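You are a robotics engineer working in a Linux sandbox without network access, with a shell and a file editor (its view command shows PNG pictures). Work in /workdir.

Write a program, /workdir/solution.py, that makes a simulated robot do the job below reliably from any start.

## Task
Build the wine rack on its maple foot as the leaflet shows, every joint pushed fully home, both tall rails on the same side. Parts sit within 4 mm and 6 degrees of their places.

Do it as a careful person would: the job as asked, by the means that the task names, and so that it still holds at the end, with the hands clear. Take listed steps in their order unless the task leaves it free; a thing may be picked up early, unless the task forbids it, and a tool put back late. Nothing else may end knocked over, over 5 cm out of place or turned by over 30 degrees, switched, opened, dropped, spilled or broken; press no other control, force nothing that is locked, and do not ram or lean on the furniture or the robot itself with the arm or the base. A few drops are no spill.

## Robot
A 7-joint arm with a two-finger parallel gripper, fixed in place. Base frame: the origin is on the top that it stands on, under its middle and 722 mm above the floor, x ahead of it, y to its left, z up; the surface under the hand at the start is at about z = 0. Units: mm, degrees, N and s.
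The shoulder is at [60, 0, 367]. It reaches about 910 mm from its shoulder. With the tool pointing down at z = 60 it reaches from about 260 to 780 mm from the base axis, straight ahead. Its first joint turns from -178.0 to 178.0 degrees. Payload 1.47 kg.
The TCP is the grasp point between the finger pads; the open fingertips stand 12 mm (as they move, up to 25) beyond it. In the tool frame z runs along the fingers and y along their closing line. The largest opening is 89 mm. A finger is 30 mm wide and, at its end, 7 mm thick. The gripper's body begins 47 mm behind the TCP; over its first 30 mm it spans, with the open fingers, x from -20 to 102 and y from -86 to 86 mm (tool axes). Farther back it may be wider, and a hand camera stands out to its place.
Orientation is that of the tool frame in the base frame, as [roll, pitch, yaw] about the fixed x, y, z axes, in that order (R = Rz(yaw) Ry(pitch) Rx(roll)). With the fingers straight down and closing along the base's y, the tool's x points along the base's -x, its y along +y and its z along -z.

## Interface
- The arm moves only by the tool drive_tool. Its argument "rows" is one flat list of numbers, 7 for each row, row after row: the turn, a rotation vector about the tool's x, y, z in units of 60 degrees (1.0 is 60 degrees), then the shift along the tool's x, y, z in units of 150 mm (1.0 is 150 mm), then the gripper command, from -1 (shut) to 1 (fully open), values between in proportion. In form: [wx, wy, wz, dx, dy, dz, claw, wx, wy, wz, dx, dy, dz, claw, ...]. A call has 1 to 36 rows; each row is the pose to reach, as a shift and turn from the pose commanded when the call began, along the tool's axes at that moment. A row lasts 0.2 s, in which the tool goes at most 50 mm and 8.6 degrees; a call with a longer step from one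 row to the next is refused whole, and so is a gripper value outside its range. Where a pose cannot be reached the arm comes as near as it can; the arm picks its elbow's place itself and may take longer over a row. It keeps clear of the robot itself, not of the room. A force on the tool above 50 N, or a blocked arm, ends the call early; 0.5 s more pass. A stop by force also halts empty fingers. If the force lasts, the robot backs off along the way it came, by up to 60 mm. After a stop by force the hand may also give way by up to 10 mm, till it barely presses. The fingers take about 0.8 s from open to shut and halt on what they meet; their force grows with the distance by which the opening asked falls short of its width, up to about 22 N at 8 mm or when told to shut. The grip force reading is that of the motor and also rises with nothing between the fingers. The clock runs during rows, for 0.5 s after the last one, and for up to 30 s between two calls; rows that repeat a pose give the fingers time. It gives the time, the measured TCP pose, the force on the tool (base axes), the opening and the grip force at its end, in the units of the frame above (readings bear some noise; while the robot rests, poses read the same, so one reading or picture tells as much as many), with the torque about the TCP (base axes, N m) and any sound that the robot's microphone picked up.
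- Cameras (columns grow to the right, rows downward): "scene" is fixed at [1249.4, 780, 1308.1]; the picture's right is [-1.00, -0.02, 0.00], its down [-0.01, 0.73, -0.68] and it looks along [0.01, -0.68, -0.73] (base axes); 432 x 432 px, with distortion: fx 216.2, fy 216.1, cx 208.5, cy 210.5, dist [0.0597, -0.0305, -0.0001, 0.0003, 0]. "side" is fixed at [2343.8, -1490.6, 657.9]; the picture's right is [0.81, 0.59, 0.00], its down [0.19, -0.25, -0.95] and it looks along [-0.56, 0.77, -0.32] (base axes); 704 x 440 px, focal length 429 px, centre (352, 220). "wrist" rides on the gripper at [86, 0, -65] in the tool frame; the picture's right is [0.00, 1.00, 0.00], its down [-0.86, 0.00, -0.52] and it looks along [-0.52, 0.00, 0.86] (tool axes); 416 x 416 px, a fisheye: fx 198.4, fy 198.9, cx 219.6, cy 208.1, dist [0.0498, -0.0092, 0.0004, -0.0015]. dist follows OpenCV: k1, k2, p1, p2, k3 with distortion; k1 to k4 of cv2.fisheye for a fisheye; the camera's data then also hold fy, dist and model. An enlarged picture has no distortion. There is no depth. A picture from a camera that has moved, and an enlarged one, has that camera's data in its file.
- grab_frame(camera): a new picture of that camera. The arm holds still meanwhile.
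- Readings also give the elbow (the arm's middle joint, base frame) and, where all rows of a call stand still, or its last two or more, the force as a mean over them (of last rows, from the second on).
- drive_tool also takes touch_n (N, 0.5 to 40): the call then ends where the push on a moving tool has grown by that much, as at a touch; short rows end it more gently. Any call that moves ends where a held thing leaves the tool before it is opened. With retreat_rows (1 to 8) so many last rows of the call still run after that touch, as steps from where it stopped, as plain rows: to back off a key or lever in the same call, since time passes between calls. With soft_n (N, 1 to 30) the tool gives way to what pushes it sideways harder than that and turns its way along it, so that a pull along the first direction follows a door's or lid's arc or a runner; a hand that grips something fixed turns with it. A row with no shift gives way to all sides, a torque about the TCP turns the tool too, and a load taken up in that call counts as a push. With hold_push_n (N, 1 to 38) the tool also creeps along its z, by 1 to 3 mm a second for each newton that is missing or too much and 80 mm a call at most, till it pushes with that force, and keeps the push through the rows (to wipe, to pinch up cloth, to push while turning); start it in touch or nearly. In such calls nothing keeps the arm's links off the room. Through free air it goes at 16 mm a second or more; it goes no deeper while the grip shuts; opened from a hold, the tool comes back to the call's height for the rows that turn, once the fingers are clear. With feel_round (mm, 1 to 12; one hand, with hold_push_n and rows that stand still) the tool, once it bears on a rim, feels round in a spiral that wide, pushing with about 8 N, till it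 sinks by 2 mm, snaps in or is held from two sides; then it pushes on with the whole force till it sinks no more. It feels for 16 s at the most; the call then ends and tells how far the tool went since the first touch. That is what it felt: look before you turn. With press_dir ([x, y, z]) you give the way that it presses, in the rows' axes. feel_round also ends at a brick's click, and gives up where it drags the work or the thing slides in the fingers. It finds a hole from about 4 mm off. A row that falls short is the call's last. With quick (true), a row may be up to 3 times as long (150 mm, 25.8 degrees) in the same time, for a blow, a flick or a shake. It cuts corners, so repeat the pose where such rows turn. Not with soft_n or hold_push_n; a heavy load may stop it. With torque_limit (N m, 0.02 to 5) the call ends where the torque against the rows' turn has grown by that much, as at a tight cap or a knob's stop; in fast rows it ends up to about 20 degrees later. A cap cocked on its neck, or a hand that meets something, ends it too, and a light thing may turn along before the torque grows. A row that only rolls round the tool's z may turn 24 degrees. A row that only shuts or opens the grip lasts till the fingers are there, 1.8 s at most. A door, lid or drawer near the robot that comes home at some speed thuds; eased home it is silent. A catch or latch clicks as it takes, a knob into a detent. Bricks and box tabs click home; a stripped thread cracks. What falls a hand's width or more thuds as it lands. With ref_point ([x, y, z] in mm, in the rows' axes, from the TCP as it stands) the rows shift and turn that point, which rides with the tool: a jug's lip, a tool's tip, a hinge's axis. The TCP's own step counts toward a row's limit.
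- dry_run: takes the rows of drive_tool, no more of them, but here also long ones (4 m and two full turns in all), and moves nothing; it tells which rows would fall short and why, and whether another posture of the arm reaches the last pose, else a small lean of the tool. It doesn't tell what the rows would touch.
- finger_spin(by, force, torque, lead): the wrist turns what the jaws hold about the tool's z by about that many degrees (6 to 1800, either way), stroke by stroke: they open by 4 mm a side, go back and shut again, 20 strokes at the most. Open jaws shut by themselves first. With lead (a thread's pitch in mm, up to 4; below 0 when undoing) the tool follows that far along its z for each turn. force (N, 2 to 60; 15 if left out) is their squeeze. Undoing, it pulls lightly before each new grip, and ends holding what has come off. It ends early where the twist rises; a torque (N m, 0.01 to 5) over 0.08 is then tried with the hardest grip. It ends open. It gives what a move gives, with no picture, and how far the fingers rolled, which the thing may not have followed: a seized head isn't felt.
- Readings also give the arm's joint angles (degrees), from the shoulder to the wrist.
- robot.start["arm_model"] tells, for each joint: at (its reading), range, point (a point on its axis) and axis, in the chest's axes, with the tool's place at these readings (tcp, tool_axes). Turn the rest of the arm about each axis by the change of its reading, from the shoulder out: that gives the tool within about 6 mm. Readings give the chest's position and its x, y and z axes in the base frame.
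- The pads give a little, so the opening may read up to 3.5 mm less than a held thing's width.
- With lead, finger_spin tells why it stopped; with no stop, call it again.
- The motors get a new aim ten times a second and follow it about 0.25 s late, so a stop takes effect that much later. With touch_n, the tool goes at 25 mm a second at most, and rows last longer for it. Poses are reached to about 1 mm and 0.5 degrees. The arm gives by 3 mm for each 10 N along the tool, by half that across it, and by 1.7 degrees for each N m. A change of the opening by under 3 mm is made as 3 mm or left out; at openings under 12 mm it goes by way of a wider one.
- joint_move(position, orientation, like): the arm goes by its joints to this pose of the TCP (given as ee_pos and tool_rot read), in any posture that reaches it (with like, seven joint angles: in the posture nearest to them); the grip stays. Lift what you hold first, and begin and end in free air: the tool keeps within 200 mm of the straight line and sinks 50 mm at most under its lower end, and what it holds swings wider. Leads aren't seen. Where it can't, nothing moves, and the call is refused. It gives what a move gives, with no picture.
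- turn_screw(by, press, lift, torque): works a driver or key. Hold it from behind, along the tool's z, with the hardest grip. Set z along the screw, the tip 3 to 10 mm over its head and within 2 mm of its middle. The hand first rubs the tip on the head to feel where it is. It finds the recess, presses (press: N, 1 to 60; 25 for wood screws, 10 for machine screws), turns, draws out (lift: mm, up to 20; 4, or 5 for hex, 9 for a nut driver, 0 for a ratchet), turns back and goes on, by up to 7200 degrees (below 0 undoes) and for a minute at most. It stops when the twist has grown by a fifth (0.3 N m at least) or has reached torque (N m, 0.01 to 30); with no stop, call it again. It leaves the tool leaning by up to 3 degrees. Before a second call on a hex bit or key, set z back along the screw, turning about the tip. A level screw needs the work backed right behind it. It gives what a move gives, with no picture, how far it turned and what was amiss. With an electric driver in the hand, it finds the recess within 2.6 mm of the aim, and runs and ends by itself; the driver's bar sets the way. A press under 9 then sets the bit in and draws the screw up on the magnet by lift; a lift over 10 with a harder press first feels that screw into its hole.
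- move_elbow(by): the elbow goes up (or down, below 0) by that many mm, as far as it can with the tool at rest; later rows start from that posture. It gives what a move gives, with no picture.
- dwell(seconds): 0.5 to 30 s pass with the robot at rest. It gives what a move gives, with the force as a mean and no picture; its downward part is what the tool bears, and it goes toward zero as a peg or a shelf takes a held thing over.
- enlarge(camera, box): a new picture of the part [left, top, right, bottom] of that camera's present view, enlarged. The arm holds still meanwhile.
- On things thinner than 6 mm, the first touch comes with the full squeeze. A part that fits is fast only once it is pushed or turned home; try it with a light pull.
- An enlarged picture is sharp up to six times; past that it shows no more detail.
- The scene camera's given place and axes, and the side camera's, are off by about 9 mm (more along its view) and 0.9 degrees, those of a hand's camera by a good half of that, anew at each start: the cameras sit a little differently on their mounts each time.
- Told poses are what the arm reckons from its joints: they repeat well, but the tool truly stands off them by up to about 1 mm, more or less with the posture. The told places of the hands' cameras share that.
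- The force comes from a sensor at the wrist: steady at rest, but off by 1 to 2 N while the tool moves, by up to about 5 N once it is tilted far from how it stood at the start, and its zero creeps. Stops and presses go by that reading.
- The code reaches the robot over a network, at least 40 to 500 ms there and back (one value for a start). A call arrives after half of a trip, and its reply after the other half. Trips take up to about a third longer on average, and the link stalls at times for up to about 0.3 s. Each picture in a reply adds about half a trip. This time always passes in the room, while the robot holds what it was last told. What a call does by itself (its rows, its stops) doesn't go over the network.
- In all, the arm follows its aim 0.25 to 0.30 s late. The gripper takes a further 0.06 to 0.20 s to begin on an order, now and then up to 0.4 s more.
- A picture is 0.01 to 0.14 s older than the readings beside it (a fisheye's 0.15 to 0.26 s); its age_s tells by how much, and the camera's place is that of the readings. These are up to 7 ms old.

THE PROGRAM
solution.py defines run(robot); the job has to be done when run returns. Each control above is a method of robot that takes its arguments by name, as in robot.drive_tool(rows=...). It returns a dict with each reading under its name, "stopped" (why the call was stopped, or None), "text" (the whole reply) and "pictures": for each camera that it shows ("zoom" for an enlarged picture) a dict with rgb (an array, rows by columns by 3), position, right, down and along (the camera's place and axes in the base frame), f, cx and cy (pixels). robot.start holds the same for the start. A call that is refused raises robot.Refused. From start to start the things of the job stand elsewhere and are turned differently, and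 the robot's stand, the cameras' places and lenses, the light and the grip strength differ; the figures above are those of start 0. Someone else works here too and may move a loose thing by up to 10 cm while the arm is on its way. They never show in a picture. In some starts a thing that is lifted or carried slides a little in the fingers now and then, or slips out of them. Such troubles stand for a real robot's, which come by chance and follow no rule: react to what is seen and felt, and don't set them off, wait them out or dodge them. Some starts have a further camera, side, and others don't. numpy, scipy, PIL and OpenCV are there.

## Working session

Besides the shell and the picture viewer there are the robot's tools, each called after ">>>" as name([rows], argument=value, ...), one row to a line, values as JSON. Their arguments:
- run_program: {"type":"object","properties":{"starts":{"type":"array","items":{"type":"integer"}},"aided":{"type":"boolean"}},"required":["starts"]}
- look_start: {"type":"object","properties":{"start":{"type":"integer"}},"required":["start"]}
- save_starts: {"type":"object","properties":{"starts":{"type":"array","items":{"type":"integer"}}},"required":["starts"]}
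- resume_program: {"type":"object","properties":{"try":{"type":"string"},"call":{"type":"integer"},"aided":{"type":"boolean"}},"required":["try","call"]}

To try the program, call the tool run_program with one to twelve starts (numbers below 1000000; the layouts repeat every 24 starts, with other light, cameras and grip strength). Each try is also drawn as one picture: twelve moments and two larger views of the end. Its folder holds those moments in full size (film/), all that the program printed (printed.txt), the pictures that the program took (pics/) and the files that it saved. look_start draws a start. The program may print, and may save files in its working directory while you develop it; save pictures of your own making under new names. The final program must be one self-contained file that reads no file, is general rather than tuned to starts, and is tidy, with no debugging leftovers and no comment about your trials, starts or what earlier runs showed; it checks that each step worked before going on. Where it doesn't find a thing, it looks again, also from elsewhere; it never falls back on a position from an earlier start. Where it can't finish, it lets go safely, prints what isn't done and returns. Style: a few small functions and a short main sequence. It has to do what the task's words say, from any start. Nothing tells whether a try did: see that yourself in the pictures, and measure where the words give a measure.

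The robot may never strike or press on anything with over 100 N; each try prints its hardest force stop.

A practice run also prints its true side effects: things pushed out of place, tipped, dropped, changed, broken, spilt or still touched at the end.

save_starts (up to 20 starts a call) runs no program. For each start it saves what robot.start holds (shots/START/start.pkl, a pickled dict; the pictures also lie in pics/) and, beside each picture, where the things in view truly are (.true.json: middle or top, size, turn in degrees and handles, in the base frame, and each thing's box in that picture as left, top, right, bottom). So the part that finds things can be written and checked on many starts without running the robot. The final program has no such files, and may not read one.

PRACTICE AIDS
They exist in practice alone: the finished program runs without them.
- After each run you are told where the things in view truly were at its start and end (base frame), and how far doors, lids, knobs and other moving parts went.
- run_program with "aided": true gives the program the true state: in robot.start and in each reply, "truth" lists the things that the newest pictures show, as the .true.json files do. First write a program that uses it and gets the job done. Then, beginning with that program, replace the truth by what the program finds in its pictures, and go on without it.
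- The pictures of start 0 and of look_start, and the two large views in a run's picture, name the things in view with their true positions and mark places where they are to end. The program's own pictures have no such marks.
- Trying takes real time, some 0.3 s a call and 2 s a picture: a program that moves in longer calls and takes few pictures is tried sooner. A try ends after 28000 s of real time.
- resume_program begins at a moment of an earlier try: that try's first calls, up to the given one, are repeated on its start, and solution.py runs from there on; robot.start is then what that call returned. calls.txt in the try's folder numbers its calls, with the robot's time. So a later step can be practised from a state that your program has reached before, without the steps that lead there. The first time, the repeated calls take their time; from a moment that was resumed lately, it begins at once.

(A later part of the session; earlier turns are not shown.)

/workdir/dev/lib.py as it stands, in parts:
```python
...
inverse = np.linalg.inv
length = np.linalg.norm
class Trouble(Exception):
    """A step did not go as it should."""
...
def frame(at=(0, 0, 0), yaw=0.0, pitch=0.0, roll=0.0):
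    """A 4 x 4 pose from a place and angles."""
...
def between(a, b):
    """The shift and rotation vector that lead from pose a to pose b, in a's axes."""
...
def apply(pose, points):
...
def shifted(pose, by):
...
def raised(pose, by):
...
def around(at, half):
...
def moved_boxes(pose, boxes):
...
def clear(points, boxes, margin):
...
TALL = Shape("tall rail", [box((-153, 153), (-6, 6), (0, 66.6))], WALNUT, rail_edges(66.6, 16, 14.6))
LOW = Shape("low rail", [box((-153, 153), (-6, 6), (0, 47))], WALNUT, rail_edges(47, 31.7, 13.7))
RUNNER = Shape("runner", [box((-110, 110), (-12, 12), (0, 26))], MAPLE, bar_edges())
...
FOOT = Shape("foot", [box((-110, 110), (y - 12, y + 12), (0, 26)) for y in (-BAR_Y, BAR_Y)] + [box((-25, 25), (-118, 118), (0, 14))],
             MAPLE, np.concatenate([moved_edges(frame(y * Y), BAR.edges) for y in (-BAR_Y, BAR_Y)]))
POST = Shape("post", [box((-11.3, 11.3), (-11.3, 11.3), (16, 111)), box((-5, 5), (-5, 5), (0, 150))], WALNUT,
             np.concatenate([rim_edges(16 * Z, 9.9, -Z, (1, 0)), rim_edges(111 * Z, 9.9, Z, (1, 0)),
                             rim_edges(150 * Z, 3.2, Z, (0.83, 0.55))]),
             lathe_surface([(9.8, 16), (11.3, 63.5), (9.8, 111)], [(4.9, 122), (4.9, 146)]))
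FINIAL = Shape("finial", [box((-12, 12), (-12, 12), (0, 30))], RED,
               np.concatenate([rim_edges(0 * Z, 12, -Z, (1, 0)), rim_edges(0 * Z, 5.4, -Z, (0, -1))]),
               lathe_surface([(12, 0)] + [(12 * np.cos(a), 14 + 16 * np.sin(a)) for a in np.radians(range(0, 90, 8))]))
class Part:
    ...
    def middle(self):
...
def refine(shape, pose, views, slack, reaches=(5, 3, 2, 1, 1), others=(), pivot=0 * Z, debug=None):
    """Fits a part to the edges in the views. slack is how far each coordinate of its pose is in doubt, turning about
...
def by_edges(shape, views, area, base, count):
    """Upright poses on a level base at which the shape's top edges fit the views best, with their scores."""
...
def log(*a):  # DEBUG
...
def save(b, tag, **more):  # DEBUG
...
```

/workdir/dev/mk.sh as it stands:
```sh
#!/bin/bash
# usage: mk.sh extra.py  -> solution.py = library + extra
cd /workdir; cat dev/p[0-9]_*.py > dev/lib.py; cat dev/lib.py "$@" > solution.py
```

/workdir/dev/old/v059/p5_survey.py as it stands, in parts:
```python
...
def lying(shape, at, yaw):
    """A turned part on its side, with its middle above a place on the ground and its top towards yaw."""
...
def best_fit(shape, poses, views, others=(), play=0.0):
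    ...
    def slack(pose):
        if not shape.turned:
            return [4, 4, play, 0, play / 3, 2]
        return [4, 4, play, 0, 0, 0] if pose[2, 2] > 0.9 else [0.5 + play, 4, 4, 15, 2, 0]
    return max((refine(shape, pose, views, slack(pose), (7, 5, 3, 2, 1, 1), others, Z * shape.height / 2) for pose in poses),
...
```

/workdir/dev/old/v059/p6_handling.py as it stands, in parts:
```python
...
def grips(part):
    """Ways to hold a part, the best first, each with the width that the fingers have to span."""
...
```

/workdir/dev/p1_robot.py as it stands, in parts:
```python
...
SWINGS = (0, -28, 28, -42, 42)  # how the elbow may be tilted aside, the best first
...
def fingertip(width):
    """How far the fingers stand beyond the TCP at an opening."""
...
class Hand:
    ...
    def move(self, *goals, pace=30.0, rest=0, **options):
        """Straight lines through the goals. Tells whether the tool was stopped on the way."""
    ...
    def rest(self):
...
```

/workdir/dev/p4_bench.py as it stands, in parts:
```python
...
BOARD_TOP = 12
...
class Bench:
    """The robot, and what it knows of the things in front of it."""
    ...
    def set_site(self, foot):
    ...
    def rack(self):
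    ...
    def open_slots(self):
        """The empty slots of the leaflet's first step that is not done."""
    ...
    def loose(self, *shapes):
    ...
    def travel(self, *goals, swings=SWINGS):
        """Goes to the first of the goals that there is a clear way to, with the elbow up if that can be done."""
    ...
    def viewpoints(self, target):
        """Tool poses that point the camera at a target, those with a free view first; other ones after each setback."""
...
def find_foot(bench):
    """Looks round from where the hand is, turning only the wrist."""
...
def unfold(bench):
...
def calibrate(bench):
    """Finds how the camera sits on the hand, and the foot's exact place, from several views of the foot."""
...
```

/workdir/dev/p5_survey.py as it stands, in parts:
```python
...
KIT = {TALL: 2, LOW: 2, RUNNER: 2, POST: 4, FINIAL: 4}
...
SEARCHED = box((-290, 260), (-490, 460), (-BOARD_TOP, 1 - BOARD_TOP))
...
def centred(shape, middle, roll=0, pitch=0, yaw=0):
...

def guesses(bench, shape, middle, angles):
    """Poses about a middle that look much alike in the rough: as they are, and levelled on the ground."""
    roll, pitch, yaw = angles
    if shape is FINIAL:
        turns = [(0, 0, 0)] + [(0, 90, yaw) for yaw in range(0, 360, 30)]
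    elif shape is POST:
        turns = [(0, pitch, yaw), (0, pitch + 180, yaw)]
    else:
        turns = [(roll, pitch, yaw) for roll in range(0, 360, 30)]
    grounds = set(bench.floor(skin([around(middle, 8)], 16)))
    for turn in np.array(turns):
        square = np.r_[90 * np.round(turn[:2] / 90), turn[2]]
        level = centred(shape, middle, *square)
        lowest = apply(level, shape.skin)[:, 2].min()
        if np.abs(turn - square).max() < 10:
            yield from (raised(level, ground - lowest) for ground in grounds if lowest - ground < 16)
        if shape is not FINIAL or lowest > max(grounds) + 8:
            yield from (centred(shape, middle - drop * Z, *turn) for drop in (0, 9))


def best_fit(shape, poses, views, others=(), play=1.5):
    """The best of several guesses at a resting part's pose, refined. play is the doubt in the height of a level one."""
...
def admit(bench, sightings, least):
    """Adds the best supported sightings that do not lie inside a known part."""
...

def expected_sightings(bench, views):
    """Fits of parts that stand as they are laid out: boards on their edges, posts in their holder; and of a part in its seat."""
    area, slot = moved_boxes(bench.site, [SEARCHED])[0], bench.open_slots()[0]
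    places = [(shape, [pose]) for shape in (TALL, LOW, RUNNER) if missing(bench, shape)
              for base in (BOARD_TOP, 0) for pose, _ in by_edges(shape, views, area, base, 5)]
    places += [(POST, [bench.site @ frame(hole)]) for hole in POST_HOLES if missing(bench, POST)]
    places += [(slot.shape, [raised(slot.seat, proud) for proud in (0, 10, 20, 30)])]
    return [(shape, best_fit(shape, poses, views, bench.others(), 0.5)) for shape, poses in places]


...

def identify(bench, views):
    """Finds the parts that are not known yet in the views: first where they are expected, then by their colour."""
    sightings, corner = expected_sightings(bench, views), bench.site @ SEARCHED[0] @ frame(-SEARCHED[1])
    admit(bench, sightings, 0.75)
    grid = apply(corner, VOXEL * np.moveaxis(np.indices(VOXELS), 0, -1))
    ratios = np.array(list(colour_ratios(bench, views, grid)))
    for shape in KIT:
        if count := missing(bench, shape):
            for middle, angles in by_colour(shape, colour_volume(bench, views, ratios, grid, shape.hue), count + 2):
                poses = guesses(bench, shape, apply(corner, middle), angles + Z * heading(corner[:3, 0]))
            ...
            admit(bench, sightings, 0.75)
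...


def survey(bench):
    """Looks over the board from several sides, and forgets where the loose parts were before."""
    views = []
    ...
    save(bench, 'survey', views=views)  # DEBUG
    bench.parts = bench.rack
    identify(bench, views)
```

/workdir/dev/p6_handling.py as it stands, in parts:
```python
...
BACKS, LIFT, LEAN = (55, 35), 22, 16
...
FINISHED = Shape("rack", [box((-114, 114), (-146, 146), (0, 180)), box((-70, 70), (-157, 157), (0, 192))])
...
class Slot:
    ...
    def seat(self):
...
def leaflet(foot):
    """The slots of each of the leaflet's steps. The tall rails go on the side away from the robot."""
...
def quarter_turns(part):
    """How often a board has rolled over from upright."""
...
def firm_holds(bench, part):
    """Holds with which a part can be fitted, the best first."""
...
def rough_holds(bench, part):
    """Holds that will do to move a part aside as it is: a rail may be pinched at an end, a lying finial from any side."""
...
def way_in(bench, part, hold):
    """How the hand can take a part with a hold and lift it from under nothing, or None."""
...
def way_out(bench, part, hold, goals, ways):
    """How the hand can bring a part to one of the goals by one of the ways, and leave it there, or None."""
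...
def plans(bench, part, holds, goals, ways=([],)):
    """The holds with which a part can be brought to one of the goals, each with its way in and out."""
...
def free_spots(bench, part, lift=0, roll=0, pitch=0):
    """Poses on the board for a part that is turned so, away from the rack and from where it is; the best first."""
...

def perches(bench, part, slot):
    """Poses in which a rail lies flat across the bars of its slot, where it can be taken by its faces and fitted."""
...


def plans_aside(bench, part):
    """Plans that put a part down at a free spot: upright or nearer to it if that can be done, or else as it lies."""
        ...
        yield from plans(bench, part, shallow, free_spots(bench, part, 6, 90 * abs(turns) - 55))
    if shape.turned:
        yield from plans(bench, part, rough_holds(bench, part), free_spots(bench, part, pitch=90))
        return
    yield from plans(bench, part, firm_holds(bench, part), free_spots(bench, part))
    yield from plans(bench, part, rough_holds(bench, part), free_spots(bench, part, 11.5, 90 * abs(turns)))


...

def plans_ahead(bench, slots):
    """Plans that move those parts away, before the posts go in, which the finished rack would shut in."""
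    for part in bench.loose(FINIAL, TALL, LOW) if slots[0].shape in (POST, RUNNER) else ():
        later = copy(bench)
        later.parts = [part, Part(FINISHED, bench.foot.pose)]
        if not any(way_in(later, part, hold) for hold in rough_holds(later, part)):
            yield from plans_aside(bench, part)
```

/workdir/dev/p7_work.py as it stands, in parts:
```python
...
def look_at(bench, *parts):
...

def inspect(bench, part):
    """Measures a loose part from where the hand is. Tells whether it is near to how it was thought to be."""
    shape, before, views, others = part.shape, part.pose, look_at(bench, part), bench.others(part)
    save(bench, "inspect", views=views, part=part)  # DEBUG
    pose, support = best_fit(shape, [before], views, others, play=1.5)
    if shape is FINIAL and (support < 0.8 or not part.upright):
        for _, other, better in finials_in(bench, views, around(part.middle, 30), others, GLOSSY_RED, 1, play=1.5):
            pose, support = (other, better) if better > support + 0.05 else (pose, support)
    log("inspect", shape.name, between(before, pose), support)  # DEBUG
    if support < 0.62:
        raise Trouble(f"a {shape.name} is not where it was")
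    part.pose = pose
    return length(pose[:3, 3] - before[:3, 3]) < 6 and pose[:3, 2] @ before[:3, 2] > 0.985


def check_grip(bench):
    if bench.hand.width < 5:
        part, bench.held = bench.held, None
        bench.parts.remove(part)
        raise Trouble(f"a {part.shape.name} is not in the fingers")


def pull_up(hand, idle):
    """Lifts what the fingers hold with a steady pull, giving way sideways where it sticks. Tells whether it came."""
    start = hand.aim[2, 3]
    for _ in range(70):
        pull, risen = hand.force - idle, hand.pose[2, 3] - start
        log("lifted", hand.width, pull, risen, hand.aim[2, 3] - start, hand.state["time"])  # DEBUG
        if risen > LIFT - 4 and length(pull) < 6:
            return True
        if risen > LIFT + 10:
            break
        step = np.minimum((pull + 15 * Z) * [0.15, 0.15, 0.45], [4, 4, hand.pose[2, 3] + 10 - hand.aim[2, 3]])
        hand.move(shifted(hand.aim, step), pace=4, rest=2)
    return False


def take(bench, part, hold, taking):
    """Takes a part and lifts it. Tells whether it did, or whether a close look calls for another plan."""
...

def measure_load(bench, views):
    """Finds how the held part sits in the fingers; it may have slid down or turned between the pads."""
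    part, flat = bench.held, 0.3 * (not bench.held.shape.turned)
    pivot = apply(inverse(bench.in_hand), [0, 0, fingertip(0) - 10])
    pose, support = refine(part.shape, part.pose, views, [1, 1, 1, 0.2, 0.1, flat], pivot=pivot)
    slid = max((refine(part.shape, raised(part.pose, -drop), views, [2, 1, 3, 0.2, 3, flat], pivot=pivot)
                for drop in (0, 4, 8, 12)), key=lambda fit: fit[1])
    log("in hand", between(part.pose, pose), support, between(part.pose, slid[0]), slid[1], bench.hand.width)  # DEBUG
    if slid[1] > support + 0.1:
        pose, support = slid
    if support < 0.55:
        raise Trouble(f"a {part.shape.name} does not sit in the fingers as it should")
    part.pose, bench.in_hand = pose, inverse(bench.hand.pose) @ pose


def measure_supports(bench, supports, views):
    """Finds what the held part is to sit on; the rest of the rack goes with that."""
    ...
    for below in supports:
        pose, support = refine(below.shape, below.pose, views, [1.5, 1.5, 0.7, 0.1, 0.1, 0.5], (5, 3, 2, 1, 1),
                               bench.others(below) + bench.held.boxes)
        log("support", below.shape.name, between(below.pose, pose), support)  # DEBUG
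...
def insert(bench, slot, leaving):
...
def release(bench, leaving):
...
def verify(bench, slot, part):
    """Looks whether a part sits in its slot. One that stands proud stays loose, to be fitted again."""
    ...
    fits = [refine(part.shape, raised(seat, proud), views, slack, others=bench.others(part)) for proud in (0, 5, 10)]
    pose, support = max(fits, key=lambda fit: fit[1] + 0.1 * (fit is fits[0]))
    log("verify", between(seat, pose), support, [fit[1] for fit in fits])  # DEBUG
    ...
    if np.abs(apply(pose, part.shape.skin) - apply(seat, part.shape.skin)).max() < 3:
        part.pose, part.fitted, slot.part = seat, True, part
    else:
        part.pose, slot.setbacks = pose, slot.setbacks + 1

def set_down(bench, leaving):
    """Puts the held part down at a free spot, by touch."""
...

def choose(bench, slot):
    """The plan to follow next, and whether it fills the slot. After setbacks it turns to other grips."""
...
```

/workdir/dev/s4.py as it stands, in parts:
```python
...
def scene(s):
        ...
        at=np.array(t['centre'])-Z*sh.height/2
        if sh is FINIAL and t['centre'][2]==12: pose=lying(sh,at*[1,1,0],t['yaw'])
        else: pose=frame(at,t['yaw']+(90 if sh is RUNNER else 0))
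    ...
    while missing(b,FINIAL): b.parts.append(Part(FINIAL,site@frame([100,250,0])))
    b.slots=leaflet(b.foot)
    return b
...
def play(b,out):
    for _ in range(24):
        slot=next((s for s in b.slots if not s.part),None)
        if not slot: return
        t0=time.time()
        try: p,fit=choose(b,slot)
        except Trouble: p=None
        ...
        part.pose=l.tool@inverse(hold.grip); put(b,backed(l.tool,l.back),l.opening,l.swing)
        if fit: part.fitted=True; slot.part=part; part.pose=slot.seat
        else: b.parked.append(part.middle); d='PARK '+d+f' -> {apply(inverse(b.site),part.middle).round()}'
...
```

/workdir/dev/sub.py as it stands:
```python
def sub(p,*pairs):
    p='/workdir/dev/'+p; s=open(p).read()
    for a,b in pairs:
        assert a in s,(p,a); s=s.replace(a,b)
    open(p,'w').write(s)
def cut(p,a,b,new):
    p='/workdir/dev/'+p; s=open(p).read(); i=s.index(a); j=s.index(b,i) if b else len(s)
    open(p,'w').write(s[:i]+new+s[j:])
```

```bash
cd /workdir/dev; cat > /tmp/ed.py <<'EOF'
from sub import *
cut('p7_work.py','def inspect(bench, part):','def check_grip', '''def inspect(bench, part):
    """Measures a loose part from where the hand is. Tells whether it is near to how it was thought to be."""
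    shape, before, views, others = part.shape, part.pose, look_at(bench, part), bench.others(part)
    save(bench, "inspect", views=views, part=part)  # DEBUG
    pose, support, _ = best_fit(shape, [before], views, others)
    if shape is FINIAL and (support < 0.8 or not part.upright):
        pose, support, _ = best_fit(shape, [before, *guesses(bench, shape, part.middle)], views, others)
    log("inspect", shape.name, between(before, pose), support)  # DEBUG
    if support < 0.62:
        raise Trouble(f"a {shape.name} is not where it was")
    part.pose = pose
    return length(pose[:3, 3] - before[:3, 3]) < 6 and pose[:3, 2] @ before[:3, 2] > 0.985


''')
cut('p7_work.py','def check_grip','def take(', '''def check_grip(bench):
    if bench.hand.width < 5:
        raise Trouble(f"a {bench.held.shape.name} is not in the fingers")


def pull_up(hand, idle):
    """Lifts what the fingers hold; where it sticks, with a steady pull and giving way sideways. Tells whether it came."""
    start = hand.aim[2, 3]
    hand.move(raised(hand.aim, LIFT), touch_n=10, rest=2)
    for _ in range(70):
        pull, risen = hand.force - idle, hand.pose[2, 3] - start
        log("lifted", hand.width, pull, risen, hand.aim[2, 3] - start, hand.state["time"])  # DEBUG
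        if risen > LIFT - 4 and length(pull) < 6:
            return True
        if risen > LIFT + 25:
            break
        step = np.minimum((pull + 15 * Z) * [0.15, 0.15, 0.45], [4, 4, hand.pose[2, 3] + 10 - hand.aim[2, 3]])
        hand.move(shifted(hand.aim, step), pace=4, rest=2)
    return False


''')
cut('p7_work.py','def measure_load','def measure_supports', '''def measure_load(bench, views):
    """Finds how the held part sits in the fingers; it may have slid down or turned between the pads."""
    part, flat = bench.held, 0.3 * (not bench.held.shape.turned)
    pivot = apply(inverse(bench.in_hand), [0, 0, fingertip(0) - 10])
    fit = refine(part.shape, part.pose, views, [1, 1, 1, 0.2, 0.1, flat], pivot=pivot)
    tilts = np.array([0, -1, 1, -2, 2]) * (12 if part.shape is FINIAL else 3)
    shifts = [raised(part.pose, -drop) @ frame(pivot, pitch=tilt) @ frame(-pivot) for drop, tilt in product((0, 4, 8, 12), tilts)]
    slid = max((refine(part.shape, pose, views, [2, 1, 3, 0.2, 3, flat], pivot=pivot) for pose in shifts), key=lambda fit: fit.evidence)
    log("in hand", between(part.pose, fit.pose), fit.support, between(part.pose, slid.pose), slid.support, bench.hand.width)  # DEBUG
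    pose, support, _ = slid if slid.support > fit.support + 0.1 else fit
    if support < 0.55:
        raise Trouble(f"a {part.shape.name} does not sit in the fingers as it should")
    part.pose, bench.in_hand = pose, inverse(bench.hand.pose) @ pose


''')
sub('p7_work.py',('''        pose, support = refine(below.shape, below.pose, views, [1.5, 1.5, 0.7, 0.1, 0.1, 0.5], (5, 3, 2, 1, 1),
                               bench.others(below) + bench.held.boxes)''','''        others = bench.others(below) + bench.held.boxes
        pose, support, _ = refine(below.shape, below.pose, views, [1.5, 1.5, 0.7, 0.1, 0.1, 0.5], others=others)'''),
('''    pose, support = max(fits, key=lambda fit: fit[1] + 0.1 * (fit is fits[0]))''','''    pose, support, _ = max(fits, key=lambda fit: fit.support + 0.1 * (fit is fits[0]))'''),
('''        part.pose, part.fitted, slot.part = seat, True, part
    else:
        part.pose, slot.setbacks = pose, slot.setbacks + 1''','''        part.pose, part.fitted, slot.part, bench.setbacks = seat, True, part, 0
    else:
        part.pose, bench.setbacks = pose, bench.setbacks + 1'''))
cut('p7_work.py','def choose(bench',None,'''def choose(bench):
    """The plan to follow next, and whether it fills a slot. After setbacks it turns to other grips."""
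    shape = min((slot.shape for slot in bench.open_slots()), key=lambda shape: any(part.upright for part in bench.loose(shape)))
    slots = [slot for slot in bench.open_slots() if slot.shape is shape]
    for planner, bench.swings in product((plans_ahead, plans_to_fit, plans_to_clear), (SWINGS[:1], SWINGS)):
        if found := list(islice(planner(bench, slots), bench.setbacks // 2 + 1)):
            return found[-1], planner is plans_to_fit
    raise Trouble(f"no {shape.name} is to be had")


def advance(bench):
    """Fits a part into an open slot, or else makes room for that."""
    save(bench, "fit")  # DEBUG
    (part, hold, taking, leaving), fitting = choose(bench)
    log("=====" if fitting else "-----", part.shape.name, part.middle, part.upright, between(frame(roll=180), inverse(part.pose) @ taking.tool), *taking[1:4], *leaving[1:4], bench.hand.state["time"])  # DEBUG
    if not take(bench, part, hold, taking):
        return
    if fitting:
        goal = leaving.tool @ bench.in_hand
        slot = min(bench.open_slots(), key=lambda slot: length(slot.seat[:3, 3] - goal[:3, 3]))
        insert(bench, slot, leaving)
        release(bench, leaving)
        verify(bench, slot, part)
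    else:
        set_down(bench, leaving)
        inspect(bench, part)


def empty_hand(bench):
    """Puts down what the hand still holds."""
    bench.hand.rest()
    if bench.held and bench.hand.width > 5:
        part, hold = bench.held, bench.hold._replace(grip=inverse(bench.in_hand))
        leaving = way_out(bench, part, hold, free_spots(bench, part) + lying_spots(bench, part), [[]])
        if not leaving:
            raise Trouble(f"there is no place to put down a {part.shape.name}")
        set_down(bench, leaving)
    bench.held = None


def build(bench):
    """Fills the slots step by step. After any trouble it frees the hand and looks at everything anew."""
    in_doubt = True
    for _ in range(80):
        if not bench.open_slots() or bench.setbacks > 11:
            break
        try:
            if in_doubt:
                empty_hand(bench)
                survey(bench)
            in_doubt = False
            advance(bench)
        except Trouble as trouble:
            print("Trying again:", trouble)
            log("TROUBLE", trouble, bench.hand.state["time"], bench.hand.state["stopped"])  # DEBUG
            in_doubt, bench.setbacks = True, bench.setbacks + 1


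def withdraw(bench):
    """Frees the hand and takes it well clear of the rack."""
    empty_hand(bench)
    bench.travel(*bench.viewpoints(apply(bench.site, [0, 0, 60])))


''')
sub('p6_handling.py',('''def perches(bench''','''def lying_spots(bench, part):
    """Free spots for a part that stays on its side; a board is let go a little above them, clear of the holders."""
    if part.shape.turned:
        return free_spots(bench, part, pitch=90)
    return free_spots(bench, part, 11.5, 90 * abs(quarter_turns(part)))


def perches(bench'''),
('''    if shape.turned:
        yield from plans(bench, part, rough_holds(bench, part), free_spots(bench, part, pitch=90))
        return
    yield from plans(bench, part, firm_holds(bench, part), free_spots(bench, part))
    yield from plans(bench, part, rough_holds(bench, part), free_spots(bench, part, 11.5, 90 * abs(turns)))''',
'''    if not shape.turned:
        yield from plans(bench, part, firm_holds(bench, part), free_spots(bench, part))
    yield from plans(bench, part, rough_holds(bench, part), lying_spots(bench, part))'''))
sub('p5_survey.py',('def guesses(bench, shape, middle, angles):','def guesses(bench, shape, middle, angles=(0, 0, 0)):'),
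('''def expected_sightings(bench, views):
    """Fits of parts that stand as they are laid out: boards on their edges, posts in their holder; and of a part in its seat."""
    area, slot = moved_boxes(bench.site, [SEARCHED])[0], bench.open_slots()[0]
''','''def expected_sightings(bench, views):
    """Fits of parts that stand as they are laid out: boards on their edges, posts in their holder; and of parts in their seats."""
    area = moved_boxes(bench.site, [SEARCHED])[0]
'''),
('''    places += [(slot.shape, [raised(slot.seat, proud) for proud in (0, 10, 20, 30)])]''','''    places += [(slot.shape, [raised(slot.seat, proud) for proud in (0, 10, 20, 30)]) for slot in bench.open_slots()]'''),
('''def identify(bench, views):
    """Finds the parts that are not known yet in the views: first where they are expected, then by their colour."""
    sightings, corner = expected_sightings(bench, views), bench.site @ SEARCHED[0] @ frame(-SEARCHED[1])
    admit(bench, sightings, 0.75)
''','''def identify(bench, views):
    """Finds the loose parts anew in the views: first where they were or are expected, then by their colour."""
    known, bench.parts = bench.loose(*KIT), bench.rack
    sightings = [(part.shape, best_fit(part.shape, [part.pose], views, bench.others(), 0.5)) for part in known]
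    sightings += expected_sightings(bench, views)
    admit(bench, sightings, 0.75)
    corner = bench.site @ SEARCHED[0] @ frame(-SEARCHED[1])
'''),
('''def survey(bench):
    """Looks over the board from several sides, and forgets where the loose parts were before."""''','''def locate_rack(bench, views):
    """Follows the rack if it has been pushed along."""
    foot, others = bench.foot.pose, [b for part in bench.rack if part is not bench.foot for b in part.boxes]
    poses = [foot] + [pose @ frame(yaw=180 * (pose[:3, 0] @ foot[:3, 0] < 0))
                      for pose, _ in by_edges(FOOT, views, around(foot[:3, 3], 110), BOARD_TOP, 3)]
    fit = max((refine(FOOT, pose, views, [3, 3, 0, 0, 0, 1], others=others) for pose in poses), key=lambda fit: fit.evidence)
    log("rack", between(foot, fit.pose), fit.support)  # DEBUG
    if fit.support > 0.7 and length(between(foot, fit.pose)) > 2:
        for part in bench.rack:
            part.pose = fit.pose @ inverse(foot) @ part.pose


def survey(bench):
    """Looks over the board from several sides."""'''),
('''    bench.parts = bench.rack
    identify(bench, views)''','''    locate_rack(bench, views)
    identify(bench, views)'''))
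EOF
python /tmp/ed.py
cat > e6.py <<'EOF'
def run(robot):
    bench = Bench(robot)
    try:
        bench.set_site(find_foot(bench)); unfold(bench); calibrate(bench)
        bench.steps = leaflet(bench.foot)
        build(bench)
        withdraw(bench)
    except Trouble as trouble:
        print("Not done:", trouble, bench.hand.state["time"], bench.hand.state["stopped"])
    print("open:", [slot.shape.name for step in bench.steps for slot in step if not slot.part])
EOF
cat > /tmp/ed.py <<'EOF'
from sub import *
sub('s4.py',("pose=lying(sh,at*[1,1,0],t['yaw'])","pose=centred(sh,np.array(t['centre'],float),0,90,t['yaw']-90)"),("b.slots=leaflet(b.foot)","b.steps=leaflet(b.foot)"),
("""        slot=next((s for s in b.slots if not s.part),None)
        if not slot: return""","""        if not b.open_slots(): return
        slot=b.open_slots()[0]"""),("choose(b,slot)","choose(b)"),
("        if fit: part.fitted=True;","        if fit: slot=min(b.open_slots(),key=lambda s:length(s.seat[:3,3]-part.pose[:3,3])); part.fitted=True;"))
EOF
python /tmp/ed.py; ./mk.sh dev/e6.py; export OMP_NUM_THREADS=1 OPENBLAS_NUM_THREADS=1; time python -W ignore s4.py 0 1
```

```text
Traceback (most recent call last):
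  File "/tmp/ed.py", line 1, in <module>
    from sub import *
ModuleNotFoundError: No module named 'sub'
Traceback (most recent call last):
  File "/tmp/ed.py", line 1, in <module>
    from sub import *
ModuleNotFoundError: No module named 'sub'
multiprocessing.pool.RemoteTraceback: 
"""
Traceback (most recent call last):
  File "/workdir/dev/s4.py", line 36, in one
    b=scene(s); t=time.time(); out=[]; play(b,out)
  File "/workdir/dev/s4.py", line 10, in scene
    if sh is FINIAL and t['centre'][2]==12: pose=lying(sh,at*[1,1,0],t['yaw'])
                                                 ^^^^^
NameError: name 'lying' is not defined
"""

The above exception was the direct cause of the following exception:

Traceback (most recent call last):
  File "/workdir/dev/s4.py", line 41, in <module>
    for r in P.imap(one,map(int,sys.argv[1:])): print(r,flush=True)
             ~~~~~~^^^^^^^^^^^^^^^^^^^^^^^^^^^
NameError: name 'lying' is not defined

real	0m0.762s
user	0m0.450s
sys	0m0.099s
```

```bash
ls -t /tmp/bash_jobs.$UID/ | head -3; d=/tmp/bash_jobs.$UID/$(ls -t /tmp/bash_jobs.$UID/ | sed -n 2p); ls -la $d
```

```text
261675b4d2db
f653d77dae80
total 36
drwx------ 2 agent agent 4096 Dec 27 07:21 .
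drwx------ 4 agent agent 4096 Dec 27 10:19 ..
-rw-r--r-- 1 agent agent    5 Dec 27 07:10 pid
-rw-r--r-- 1 agent agent    4 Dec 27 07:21 rc
-rw-r--r-- 1 agent agent  388 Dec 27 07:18 stderr
-rw-r--r-- 1 agent agent 9225 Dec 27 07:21 stdout
-rw-r--r-- 1 agent agent  311 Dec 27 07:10 waiter
```

```bash
cd /workdir/dev; python - <<'EOF'
from sub import *
cut('p7_work.py','def inspect(bench, part):','def check_grip', '''def inspect(bench, part):
    """Measures a loose part from where the hand is. Tells whether it is near to how it was thought to be."""
    shape, before, views, others = part.shape, part.pose, look_at(bench, part), bench.others(part)
    save(bench, "inspect", views=views, part=part)  # DEBUG
    pose, support, _ = best_fit(shape, [before], views, others)
    if shape is FINIAL and (support < 0.8 or not part.upright):
        pose, support, _ = best_fit(shape, [before, *guesses(bench, shape, part.middle)], views, others)
    log("inspect", shape.name, between(before, pose), support)  # DEBUG
    if support < 0.62:
        raise Trouble(f"a {shape.name} is not where it was")
    part.pose = pose
    return length(pose[:3, 3] - before[:3, 3]) < 6 and pose[:3, 2] @ before[:3, 2] > 0.985


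''')
cut('p7_work.py','def check_grip','def take(', '''def check_grip(bench):
    if bench.hand.width < 5:
        raise Trouble(f"a {bench.held.shape.name} is not in the fingers")


def pull_up(hand, idle):
    """Lifts what the fingers hold; where it sticks, with a steady pull and giving way sideways. Tells whether it came."""
    start = hand.aim[2, 3]
    hand.move(raised(hand.aim, LIFT), touch_n=10, rest=2)
    for _ in range(70):
        pull, risen = hand.force - idle, hand.pose[2, 3] - start
        log("lifted", hand.width, pull, risen, hand.aim[2, 3] - start, hand.state["time"])  # DEBUG
        if risen > LIFT - 4 and length(pull) < 6:
            return True
        if risen > LIFT + 25:
            break
        step = np.minimum((pull + 15 * Z) * [0.15, 0.15, 0.45], [4, 4, hand.pose[2, 3] + 10 - hand.aim[2, 3]])
        hand.move(shifted(hand.aim, step), pace=4, rest=2)
    return False


''')
cut('p7_work.py','def measure_load','def measure_supports', '''def measure_load(bench, views):
    """Finds how the held part sits in the fingers; it may have slid down or turned between the pads."""
    part, flat = bench.held, 0.3 * (not bench.held.shape.turned)
    pivot = apply(inverse(bench.in_hand), [0, 0, fingertip(0) - 10])
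    fit = refine(part.shape, part.pose, views, [1, 1, 1, 0.2, 0.1, flat], pivot=pivot)
    tilts = np.array([0, -1, 1, -2, 2]) * (12 if part.shape is FINIAL else 3)
    shifts = [raised(part.pose, -drop) @ frame(pivot, pitch=tilt) @ frame(-pivot) for drop, tilt in product((0, 4, 8, 12), tilts)]
    slid = max((refine(part.shape, pose, views, [2, 1, 3, 0.2, 3, flat], pivot=pivot) for pose in shifts), key=lambda fit: fit.evidence)
    log("in hand", between(part.pose, fit.pose), fit.support, between(part.pose, slid.pose), slid.support, bench.hand.width)  # DEBUG
    pose, support, _ = slid if slid.support > fit.support + 0.1 else fit
    if support < 0.55:
        raise Trouble(f"a {part.shape.name} does not sit in the fingers as it should")
    part.pose, bench.in_hand = pose, inverse(bench.hand.pose) @ pose


''')
sub('p7_work.py',('''        pose, support = refine(below.shape, below.pose, views, [1.5, 1.5, 0.7, 0.1, 0.1, 0.5], (5, 3, 2, 1, 1),
                               bench.others(below) + bench.held.boxes)''','''        others = bench.others(below) + bench.held.boxes
        pose, support, _ = refine(below.shape, below.pose, views, [1.5, 1.5, 0.7, 0.1, 0.1, 0.5], others=others)'''),
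('''    pose, support = max(fits, key=lambda fit: fit[1] + 0.1 * (fit is fits[0]))''','''    pose, support, _ = max(fits, key=lambda fit: fit.support + 0.1 * (fit is fits[0]))'''),
('''        part.pose, part.fitted, slot.part = seat, True, part
    else:
        part.pose, slot.setbacks = pose, slot.setbacks + 1''','''        part.pose, part.fitted, slot.part, bench.setbacks = seat, True, part, 0
    else:
        part.pose, bench.setbacks = pose, bench.setbacks + 1'''))
cut('p7_work.py','def choose(bench',None,'''def choose(bench):
    """The plan to follow next, and whether it fills a slot. After setbacks it turns to other grips."""
    shape = min((slot.shape for slot in bench.open_slots()), key=lambda shape: any(part.upright for part in bench.loose(shape)))
    slots = [slot for slot in bench.open_slots() if slot.shape is shape]
    for planner, bench.swings in product((plans_ahead, plans_to_fit, plans_to_clear), (SWINGS[:1], SWINGS)):
        if found := list(islice(planner(bench, slots), bench.setbacks // 2 + 1)):
            return found[-1], planner is plans_to_fit
    raise Trouble(f"no {shape.name} is to be had")


def advance(bench):
    """Fits a part into an open slot, or else makes room for that."""
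    save(bench, "fit")  # DEBUG
    (part, hold, taking, leaving), fitting = choose(bench)
    log("=====" if fitting else "-----", part.shape.name, part.middle, part.upright, between(frame(roll=180), inverse(part.pose) @ taking.tool), *taking[1:4], *leaving[1:4], bench.hand.state["time"])  # DEBUG
    if not take(bench, part, hold, taking):
        return
    if fitting:
        goal = leaving.tool @ bench.in_hand
        slot = min(bench.open_slots(), key=lambda slot: length(slot.seat[:3, 3] - goal[:3, 3]))
        insert(bench, slot, leaving)
        release(bench, leaving)
        verify(bench, slot, part)
    else:
        set_down(bench, leaving)
        inspect(bench, part)


def empty_hand(bench):
    """Puts down what the hand still holds."""
    bench.hand.rest()
    if bench.held and bench.hand.width > 5:
        part, hold = bench.held, bench.hold._replace(grip=inverse(bench.in_hand))
        leaving = way_out(bench, part, hold, free_spots(bench, part) + lying_spots(bench, part), [[]])
        if not leaving:
            raise Trouble(f"there is no place to put down a {part.shape.name}")
        set_down(bench, leaving)
    bench.held = None


def build(bench):
    """Fills the slots step by step. After any trouble it frees the hand and looks at everything anew."""
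    in_doubt = True
    for _ in range(80):
        if not bench.open_slots() or bench.setbacks > 11:
            break
        try:
            if in_doubt:
                empty_hand(bench)
                survey(bench)
            in_doubt = False
            advance(bench)
        except Trouble as trouble:
            print("Trying again:", trouble)
            log("TROUBLE", trouble, bench.hand.state["time"], bench.hand.state["stopped"])  # DEBUG
            in_doubt, bench.setbacks = True, bench.setbacks + 1


def withdraw(bench):
    """Frees the hand and takes it well clear of the rack."""
    empty_hand(bench)
    bench.travel(*bench.viewpoints(apply(bench.site, [0, 0, 60])))


''')
sub('p6_handling.py',('''def perches(bench''','''def lying_spots(bench, part):
    """Free spots for a part that stays on its side; a board is let go a little above them, clear of the holders."""
    if part.shape.turned:
        return free_spots(bench, part, pitch=90)
    return free_spots(bench, part, 11.5, 90 * abs(quarter_turns(part)))


def perches(bench'''),
('''    if shape.turned:
        yield from plans(bench, part, rough_holds(bench, part), free_spots(bench, part, pitch=90))
        return
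    yield from plans(bench, part, firm_holds(bench, part), free_spots(bench, part))
    yield from plans(bench, part, rough_holds(bench, part), free_spots(bench, part, 11.5, 90 * abs(turns)))''',
'''    if not shape.turned:
        yield from plans(bench, part, firm_holds(bench, part), free_spots(bench, part))
    yield from plans(bench, part, rough_holds(bench, part), lying_spots(bench, part))'''))
sub('p5_survey.py',('def guesses(bench, shape, middle, angles):','def guesses(bench, shape, middle, angles=(0, 0, 0)):'),
('''def expected_sightings(bench, views):
    """Fits of parts that stand as they are laid out: boards on their edges, posts in their holder; and of a part in its seat."""
    area, slot = moved_boxes(bench.site, [SEARCHED])[0], bench.open_slots()[0]
''','''def expected_sightings(bench, views):
    """Fits of parts that stand as they are laid out: boards on their edges, posts in their holder; and of parts in their seats."""
    area = moved_boxes(bench.site, [SEARCHED])[0]
'''),
('''    places += [(slot.shape, [raised(slot.seat, proud) for proud in (0, 10, 20, 30)])]''','''    places += [(slot.shape, [raised(slot.seat, proud) for proud in (0, 10, 20, 30)]) for slot in bench.open_slots()]'''),
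('''def identify(bench, views):
    """Finds the parts that are not known yet in the views: first where they are expected, then by their colour."""
    sightings, corner = expected_sightings(bench, views), bench.site @ SEARCHED[0] @ frame(-SEARCHED[1])
    admit(bench, sightings, 0.75)
''','''def identify(bench, views):
    """Finds the loose parts anew in the views: first where they were or are expected, then by their colour."""
    known, bench.parts = bench.loose(*KIT), bench.rack
    sightings = [(part.shape, best_fit(part.shape, [part.pose], views, bench.others(), 0.5)) for part in known]
    sightings += expected_sightings(bench, views)
    admit(bench, sightings, 0.75)
    corner = bench.site @ SEARCHED[0] @ frame(-SEARCHED[1])
'''),
('''def survey(bench):
    """Looks over the board from several sides, and forgets where the loose parts were before."""''','''def locate_rack(bench, views):
    """Follows the rack if it has been pushed along."""
    foot, others = bench.foot.pose, [b for part in bench.rack if part is not bench.foot for b in part.boxes]
    poses = [foot] + [pose @ frame(yaw=180 * (pose[:3, 0] @ foot[:3, 0] < 0))
                      for pose, _ in by_edges(FOOT, views, around(foot[:3, 3], 110), BOARD_TOP, 3)]
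    fit = max((refine(FOOT, pose, views, [3, 3, 0, 0, 0, 1], others=others) for pose in poses), key=lambda fit: fit.evidence)
    log("rack", between(foot, fit.pose), fit.support)  # DEBUG
    if fit.support > 0.7 and length(between(foot, fit.pose)) > 2:
        for part in bench.rack:
            part.pose = fit.pose @ inverse(foot) @ part.pose


def survey(bench):
    """Looks over the board from several sides."""'''),
('''    bench.parts = bench.rack
    identify(bench, views)''','''    locate_rack(bench, views)
    identify(bench, views)'''))
sub('s4.py',("pose=lying(sh,at*[1,1,0],t['yaw'])","pose=centred(sh,np.array(t['centre'],float),0,90,t['yaw']-90)"),("b.slots=leaflet(b.foot)","b.steps=leaflet(b.foot)"),
("""        slot=next((s for s in b.slots if not s.part),None)
        if not slot: return""","""        if not b.open_slots(): return
        slot=b.open_slots()[0]"""),("choose(b,slot)","choose(b)"),
("        if fit: part.fitted=True;","        if fit: slot=min(b.open_slots(),key=lambda s:length(s.seat[:3,3]-part.pose[:3,3])); part.fitted=True;"))
EOF
./mk.sh dev/e6.py; export OMP_NUM_THREADS=1 OPENBLAS_NUM_THREADS=1; time python -W ignore s4.py 0 1
```

```text
0 139s
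   tall rail[ 375. -585.] p0 r0 x0 z55 o28/28 b55/55 sw 0/0 legs1 0.0s
   low rail[ 375. -641.] p0 r0 x0 z44 o28/28 b55/55 sw 0/0 legs1 0.3s
   post[480. -22.] p0 r0 x0 z140 o26/26 b55/55 sw 0/0 legs1 17.4s
   post[410. -22.] p0 r0 x0 z140 o26/26 b35/55 sw 0/0 legs2 16.6s
   post[340. -22.] p-30 r0 x2 z144 o26/26 b55/55 sw 0/0 legs2 15.0s
   post[270. -22.] p-30 r0 x2 z144 o26/26 b55/55 sw 0/0 legs1 14.8s
   runner[ 346. -203.] p0 r0 x0 z28 o40/40 b55/55 sw 0/0 legs3 20.5s
   PARK finial[ 445. -140.] p0 r0 x0 z28 o40/40 b55/55 sw 0/0 legs3 -> [  30. -237.   15.] 22.0s
   runner[ 375. -143.] p-15 r0 x-1 z32 o40/40 b55/55 sw 0/0 legs2 17.8s
   tall rail[ 375. -697.] p-15 r-6 x-1 z58 o28/28 b55/55 sw 0/0 legs2 1.0s
   low rail[ 375. -753.] p32 r17 x-45 z56 o32/32 b55/55 sw 0/0 legs2 3.1s
   finial[ 526. -158.] p0 r0 x0 z28 o40/40 b55/55 sw 0/0 legs1 0.7s
   finial[ 375. -627.] p0 r0 x0 z28 o40/40 b55/55 sw 0/0 legs2 0.7s
   finial[249. -63.] p-30 r0 x2 z32 o40/30 b55/55 sw 0/0 legs2 1.2s
   PARK finial[ 156. -116.]L p60 r0 x-20 z16 o49/49 b55/55 sw 0/0 legs2 -> [120. 253.  12.] 1.3s
   finial[ 465. -137.]L p60 r-0 x-19 z29 o40/40 b55/55 sw 0/0 legs2 0.6s
1 34s
   tall rail[ 679. -148.] p0 r0 x0 z55 o28/28 b55/55 sw 0/0 legs1 0.1s
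   low rail[ 755. -185.] p0 r0 x42 z58 o22/28 b55/55 sw 0/0 legs2 0.5s
   post[355. 324.] p0 r0 x0 z140 o26/26 b55/55 sw 0/0 legs1 3.1s
   post[305. 274.] p0 r0 x0 z140 o26/26 b35/55 sw 0/0 legs1 2.5s
   post[256. 225.] p-15 r0 x-1 z143 o26/26 b35/55 sw 0/0 legs2 2.3s
   post[206. 175.] p-45 r0 x7 z143 o26/26 b55/55 sw 0/0 legs2 2.7s
   runner[587. 159.] p0 r0 x0 z28 o40/40 b55/55 sw 0/0 legs2 2.8s
   runner[365.  99.] p-15 r0 x24 z32 o40/40 b55/55 sw 0/0 legs2 2.3s
   tall rail[ 758. -228.] p15 r0 x1 z58 o28/28 b55/55 sw 0/0 legs2 0.7s
   low rail[ 798. -267.] p35 r6 x-46 z40 o28/28 b55/55 sw 0/0 legs2 1.3s
   finial[440. 287.] p0 r0 x0 z28 o40/40 b55/55 sw 0/0 legs1 0.7s
   finial[300. 180.] p0 r0 x0 z28 o40/40 b55/55 sw 0/0 legs2 0.5s
   finial[274. 105.] p-10 r0 x-0 z30 o40/40 b55/55 sw 0/0 legs2 0.7s
   finial[247. 153.] p-20 r0 x-1 z31 o30/30 b55/55 sw 0/-28 legs2 10.5s
real	2m19.575s
user	2m52.671s
sys	0m0.082s
```

```bash
cd /workdir/dev; export OMP_NUM_THREADS=1 OPENBLAS_NUM_THREADS=1; cat > /tmp/prof.py <<'EOF'
import sys; sys.path.insert(0,'/workdir/dev'); sys.argv=['x']
from s4 import *
import cProfile,pstats
b=scene(0)
for s in b.steps[0]:
    p=b.loose(s.shape)[0]; p.pose=s.seat; p.fitted=True; s.part=p
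for part in b.loose(FINIAL,TALL,LOW):
    later=copy(b); later.parts=[part,Part(FINISHED,b.foot.pose)]; t=time.time()
    print(part.shape.name,part.middle.round(),any(way_in(later,part,h) for h in rough_holds(later,part)),time.time()-t)
cProfile.run('choose(b)','/tmp/p.out'); pstats.Stats('/tmp/p.out').sort_stats('cumtime').print_stats(16)
EOF
python -W ignore /tmp/prof.py | cut -c1-150 | grep -v '^$'
```

```text
tall rail [ 375. -697.   45.] True 0.4676551818847656
low rail [ 375. -753.   35.] True 13.805015563964844
finial [249. -63.  27.] True 0.9554696083068848
finial [ 526. -158.   27.] True 0.003932952880859375
finial [ 156. -116.   12.] True 0.07107353210449219
finial [ 445. -140.   27.] True 0.004297733306884766
Sun Dec 27 10:23:19 2026    /tmp/p.out
         24023990 function calls in 29.051 seconds
   Ordered by: cumulative time
   List reduced from 206 to 16 due to restriction <16>
   ncalls  tottime  percall  cumtime  percall filename:lineno(function)
        1    0.000    0.000   29.063   29.063 {built-in method builtins.exec}
        1    0.000    0.000   29.063   29.063 <string>:1(<module>)
        1    0.000    0.000   29.063   29.063 /workdir/dev/lib.py:1456(choose)
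        2    0.000    0.000   28.988   14.494 /workdir/dev/lib.py:1257(plans_ahead)
       88    0.000    0.000   28.988    0.329 {built-in method builtins.any}
      515    0.003    0.000   28.987    0.056 /workdir/dev/lib.py:1262(<genexpr>)
      504    0.022    0.000   28.822    0.057 /workdir/dev/lib.py:1140(way_in)
     1977    0.020    0.000   28.538    0.014 /workdir/dev/lib.py:1124(room_for)
     7887    0.010    0.000   28.448    0.004 {built-in method builtins.all}
     1538    0.004    0.000   27.484    0.018 {built-in method builtins.next}
     1371    0.018    0.000   26.764    0.020 /workdir/dev/lib.py:1132(<genexpr>)
     4111    0.009    0.000   26.735    0.007 /workdir/dev/lib.py:212(posture)
     4111    4.024    0.001   26.704    0.006 /workdir/dev/lib.py:194(solve)
    78423    2.552    0.000    4.239    0.000 /workdir/dev/lib.py:186(chain)
```

```bash
cd /workdir/dev; python - <<'EOF'
from sub import *
cut('p6_handling.py','def plans_ahead',None,'''def plans_ahead(bench, slots):
    """Plans that move those parts away, before the posts go in, which the finished rack would shut in."""
    later, finished = copy(bench), Part(FINISHED, bench.foot.pose)
    for part in bench.loose(FINIAL, TALL, LOW) if slots[0].shape in (POST, RUNNER) else ():
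        later.parts = [part, finished]
        if not (clear(part.skin, finished.boxes, 150) or any(way_in(later, part, hold) for hold in rough_holds(later, part))):
            yield from plans_aside(bench, part)


''')
EOF
./mk.sh dev/e6.py; export OMP_NUM_THREADS=1 OPENBLAS_NUM_THREADS=1; time python -W ignore s4.py $(seq 0 23)
```

```text
0 30s
   PARK finial[ 445. -140.] p0 r0 x0 z28 o40/40 b55/55 sw 0/0 legs3 -> [  30. -237.   15.] 4.5s
   PARK finial[ 156. -116.]L p60 r0 x-20 z16 o49/49 b55/55 sw 0/0 legs2 -> [120. 253.  12.] 1.6s
   finial[ 465. -137.]L p60 r-0 x-19 z29 o40/40 b55/55 sw 0/0 legs2 0.9s
1 29s
   finial[247. 153.] p-20 r0 x-1 z31 o30/30 b55/55 sw 0/-28 legs2 11.7s
2 24s
   finial[281.  22.] p45 r0 x-7 z31 o40/40 b55/55 sw -28/-42 legs2 4.7s
3 30s
   finial[259. 155.] p-10 r0 x-0 z30 o34/40 b55/55 sw 0/-42 legs3 9.4s
4 30s
   finial[ 220. -142.] p-10 r0 x-0 z30 o40/40 b55/55 sw -42/-28 legs2 5.8s
5 22s
   runner[296. 235.] p0 r0 x0 z28 o40/40 b55/55 sw 0/42 legs2 2.0s
6 28s
   finial[246. 130.] p-10 r0 x-0 z30 o40/40 b55/55 sw 0/-42 legs3 5.9s
7 41s
   PARK finial[305. -21.] p-20 r0 x-7 z31 o40/34 b35/55 sw 0/0 legs2 -> [  30. -237.   15.] 2.6s
   finial[255.  58.] p-20 r0 x-1 z31 o40/30 b55/55 sw -28/-28 legs2 13.3s
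8 39s
   PARK tall rail[ 375. -697.] p32 r0 x-45 z73 o22/28 b55/55 sw 0/0 legs1 -> [  30. -223.   33.] 12.4s
   finial[203. -99.] p-20 r0 x-1 z31 o40/30 b55/55 sw -28/-28 legs2 4.0s
9 30s
   finial[207.  20.] p-20 r0 x-1 z31 o40/30 b55/55 sw -42/-28 legs2 5.1s
10 20s
   PARK finial[ 552. -322.]L p90 r0 x-16 z15 o49/49 b55/55 sw 0/0 legs2 -> [120. 253.  12.] 1.7s
   finial[ 465. -137.]L p60 r0 x-19 z29 o40/40 b55/55 sw 0/0 legs2 0.8s
11 32s
   finial[224.  83.] p15 r0 x1 z31 o40/40 b35/55 sw -28/-42 legs2 5.6s
12 43s
   finial[216. -51.] p-20 r0 x-1 z31 o40/30 b55/55 sw -42/-28 legs2 5.2s
13 23s
   PARK finial[185.  20.]L p60 r0 x-20 z13 o49/49 b55/55 sw 0/0 legs2 -> [120. 253.  12.] 1.5s
   PARK finial[ 465. -137.]L p90 r0 x-16 z15 o49/49 b55/55 sw 0/0 legs1 -> [ 30. 267.  12.] 0.6s
   finial[ 375. -123.]L p60 r0 x-19 z29 o40/40 b55/55 sw 28/0 legs2 1.8s
14 33s
   PARK finial[ 201. -234.] p-10 r0 x-6 z30 o40/40 b35/55 sw 0/0 legs2 -> [  30. -237.   15.] 2.6s
15 19s
   finial[197. 117.] p-20 r0 x-1 z31 o40/30 b55/55 sw 0/-28 legs3 6.5s
16 27s
   PARK finial[ 190. -194.]L p65 r0 x-24 z15 o43/49 b55/55 sw 0/0 legs2 -> [120. 253.  12.] 2.6s
   finial[ 465. -137.]L p60 r0 x-19 z29 o40/40 b55/55 sw 0/0 legs2 0.9s
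17 26s
   finial[427.  34.]L p70 r0 x-19 z26 o40/40 b55/55 sw 0/0 legs1 0.5s
   finial[ 237. -115.] p-10 r0 x-0 z30 o40/40 b55/55 sw -42/-28 legs2 5.2s
18 19s
   PARK finial[ 188. -101.]L p65 r0 x-20 z14 o39/49 b55/55 sw 0/0 legs2 -> [120. 253.  12.] 1.5s
   finial[ 465. -137.]L p60 r-0 x-19 z29 o40/40 b55/55 sw 0/0 legs2 1.2s
19 23s
   finial[266. -86.] p-10 r0 x-0 z30 o40/40 b55/55 sw 0/-42 legs3 5.2s
20 21s
   PARK finial[183. -11.]L p65 r0 x-20 z14 o49/49 b55/55 sw -42/-28 legs1 -> [120. 253.  12.] 3.1s
   finial[ 465. -137.]L p60 r-0 x-19 z29 o40/40 b55/55 sw 0/0 legs2 1.8s
21 24s
   PARK finial[ 160. -110.]L p60 r0 x-20 z15 o49/49 b55/55 sw 0/0 legs2 -> [120. 253.  12.] 1.3s
   finial[ 465. -137.]L p60 r-0 x-19 z29 o40/40 b55/55 sw 0/0 legs2 0.7s
22 43s
   PARK finial[ 445. -140.] p0 r0 x0 z28 o40/40 b55/55 sw 0/0 legs3 -> [  30. -237.   15.] 5.6s
   finial[ 216. -102.] p15 r0 x1 z31 o40/40 b55/55 sw -42/-28 legs2 7.2s
23 19s
   PARK finial[ 189. -173.]L p70 r0 x-19 z14 o43/49 b35/55 sw 0/0 legs2 -> [  30. -237.   12.] 1.4s
   finial[ 375. -577.]L p90 r-0 x-15 z19 o40/40 b55/55 sw 0/0 legs3 1.6s
real	5m41.925s
user	11m6.430s
sys	0m0.159s
```

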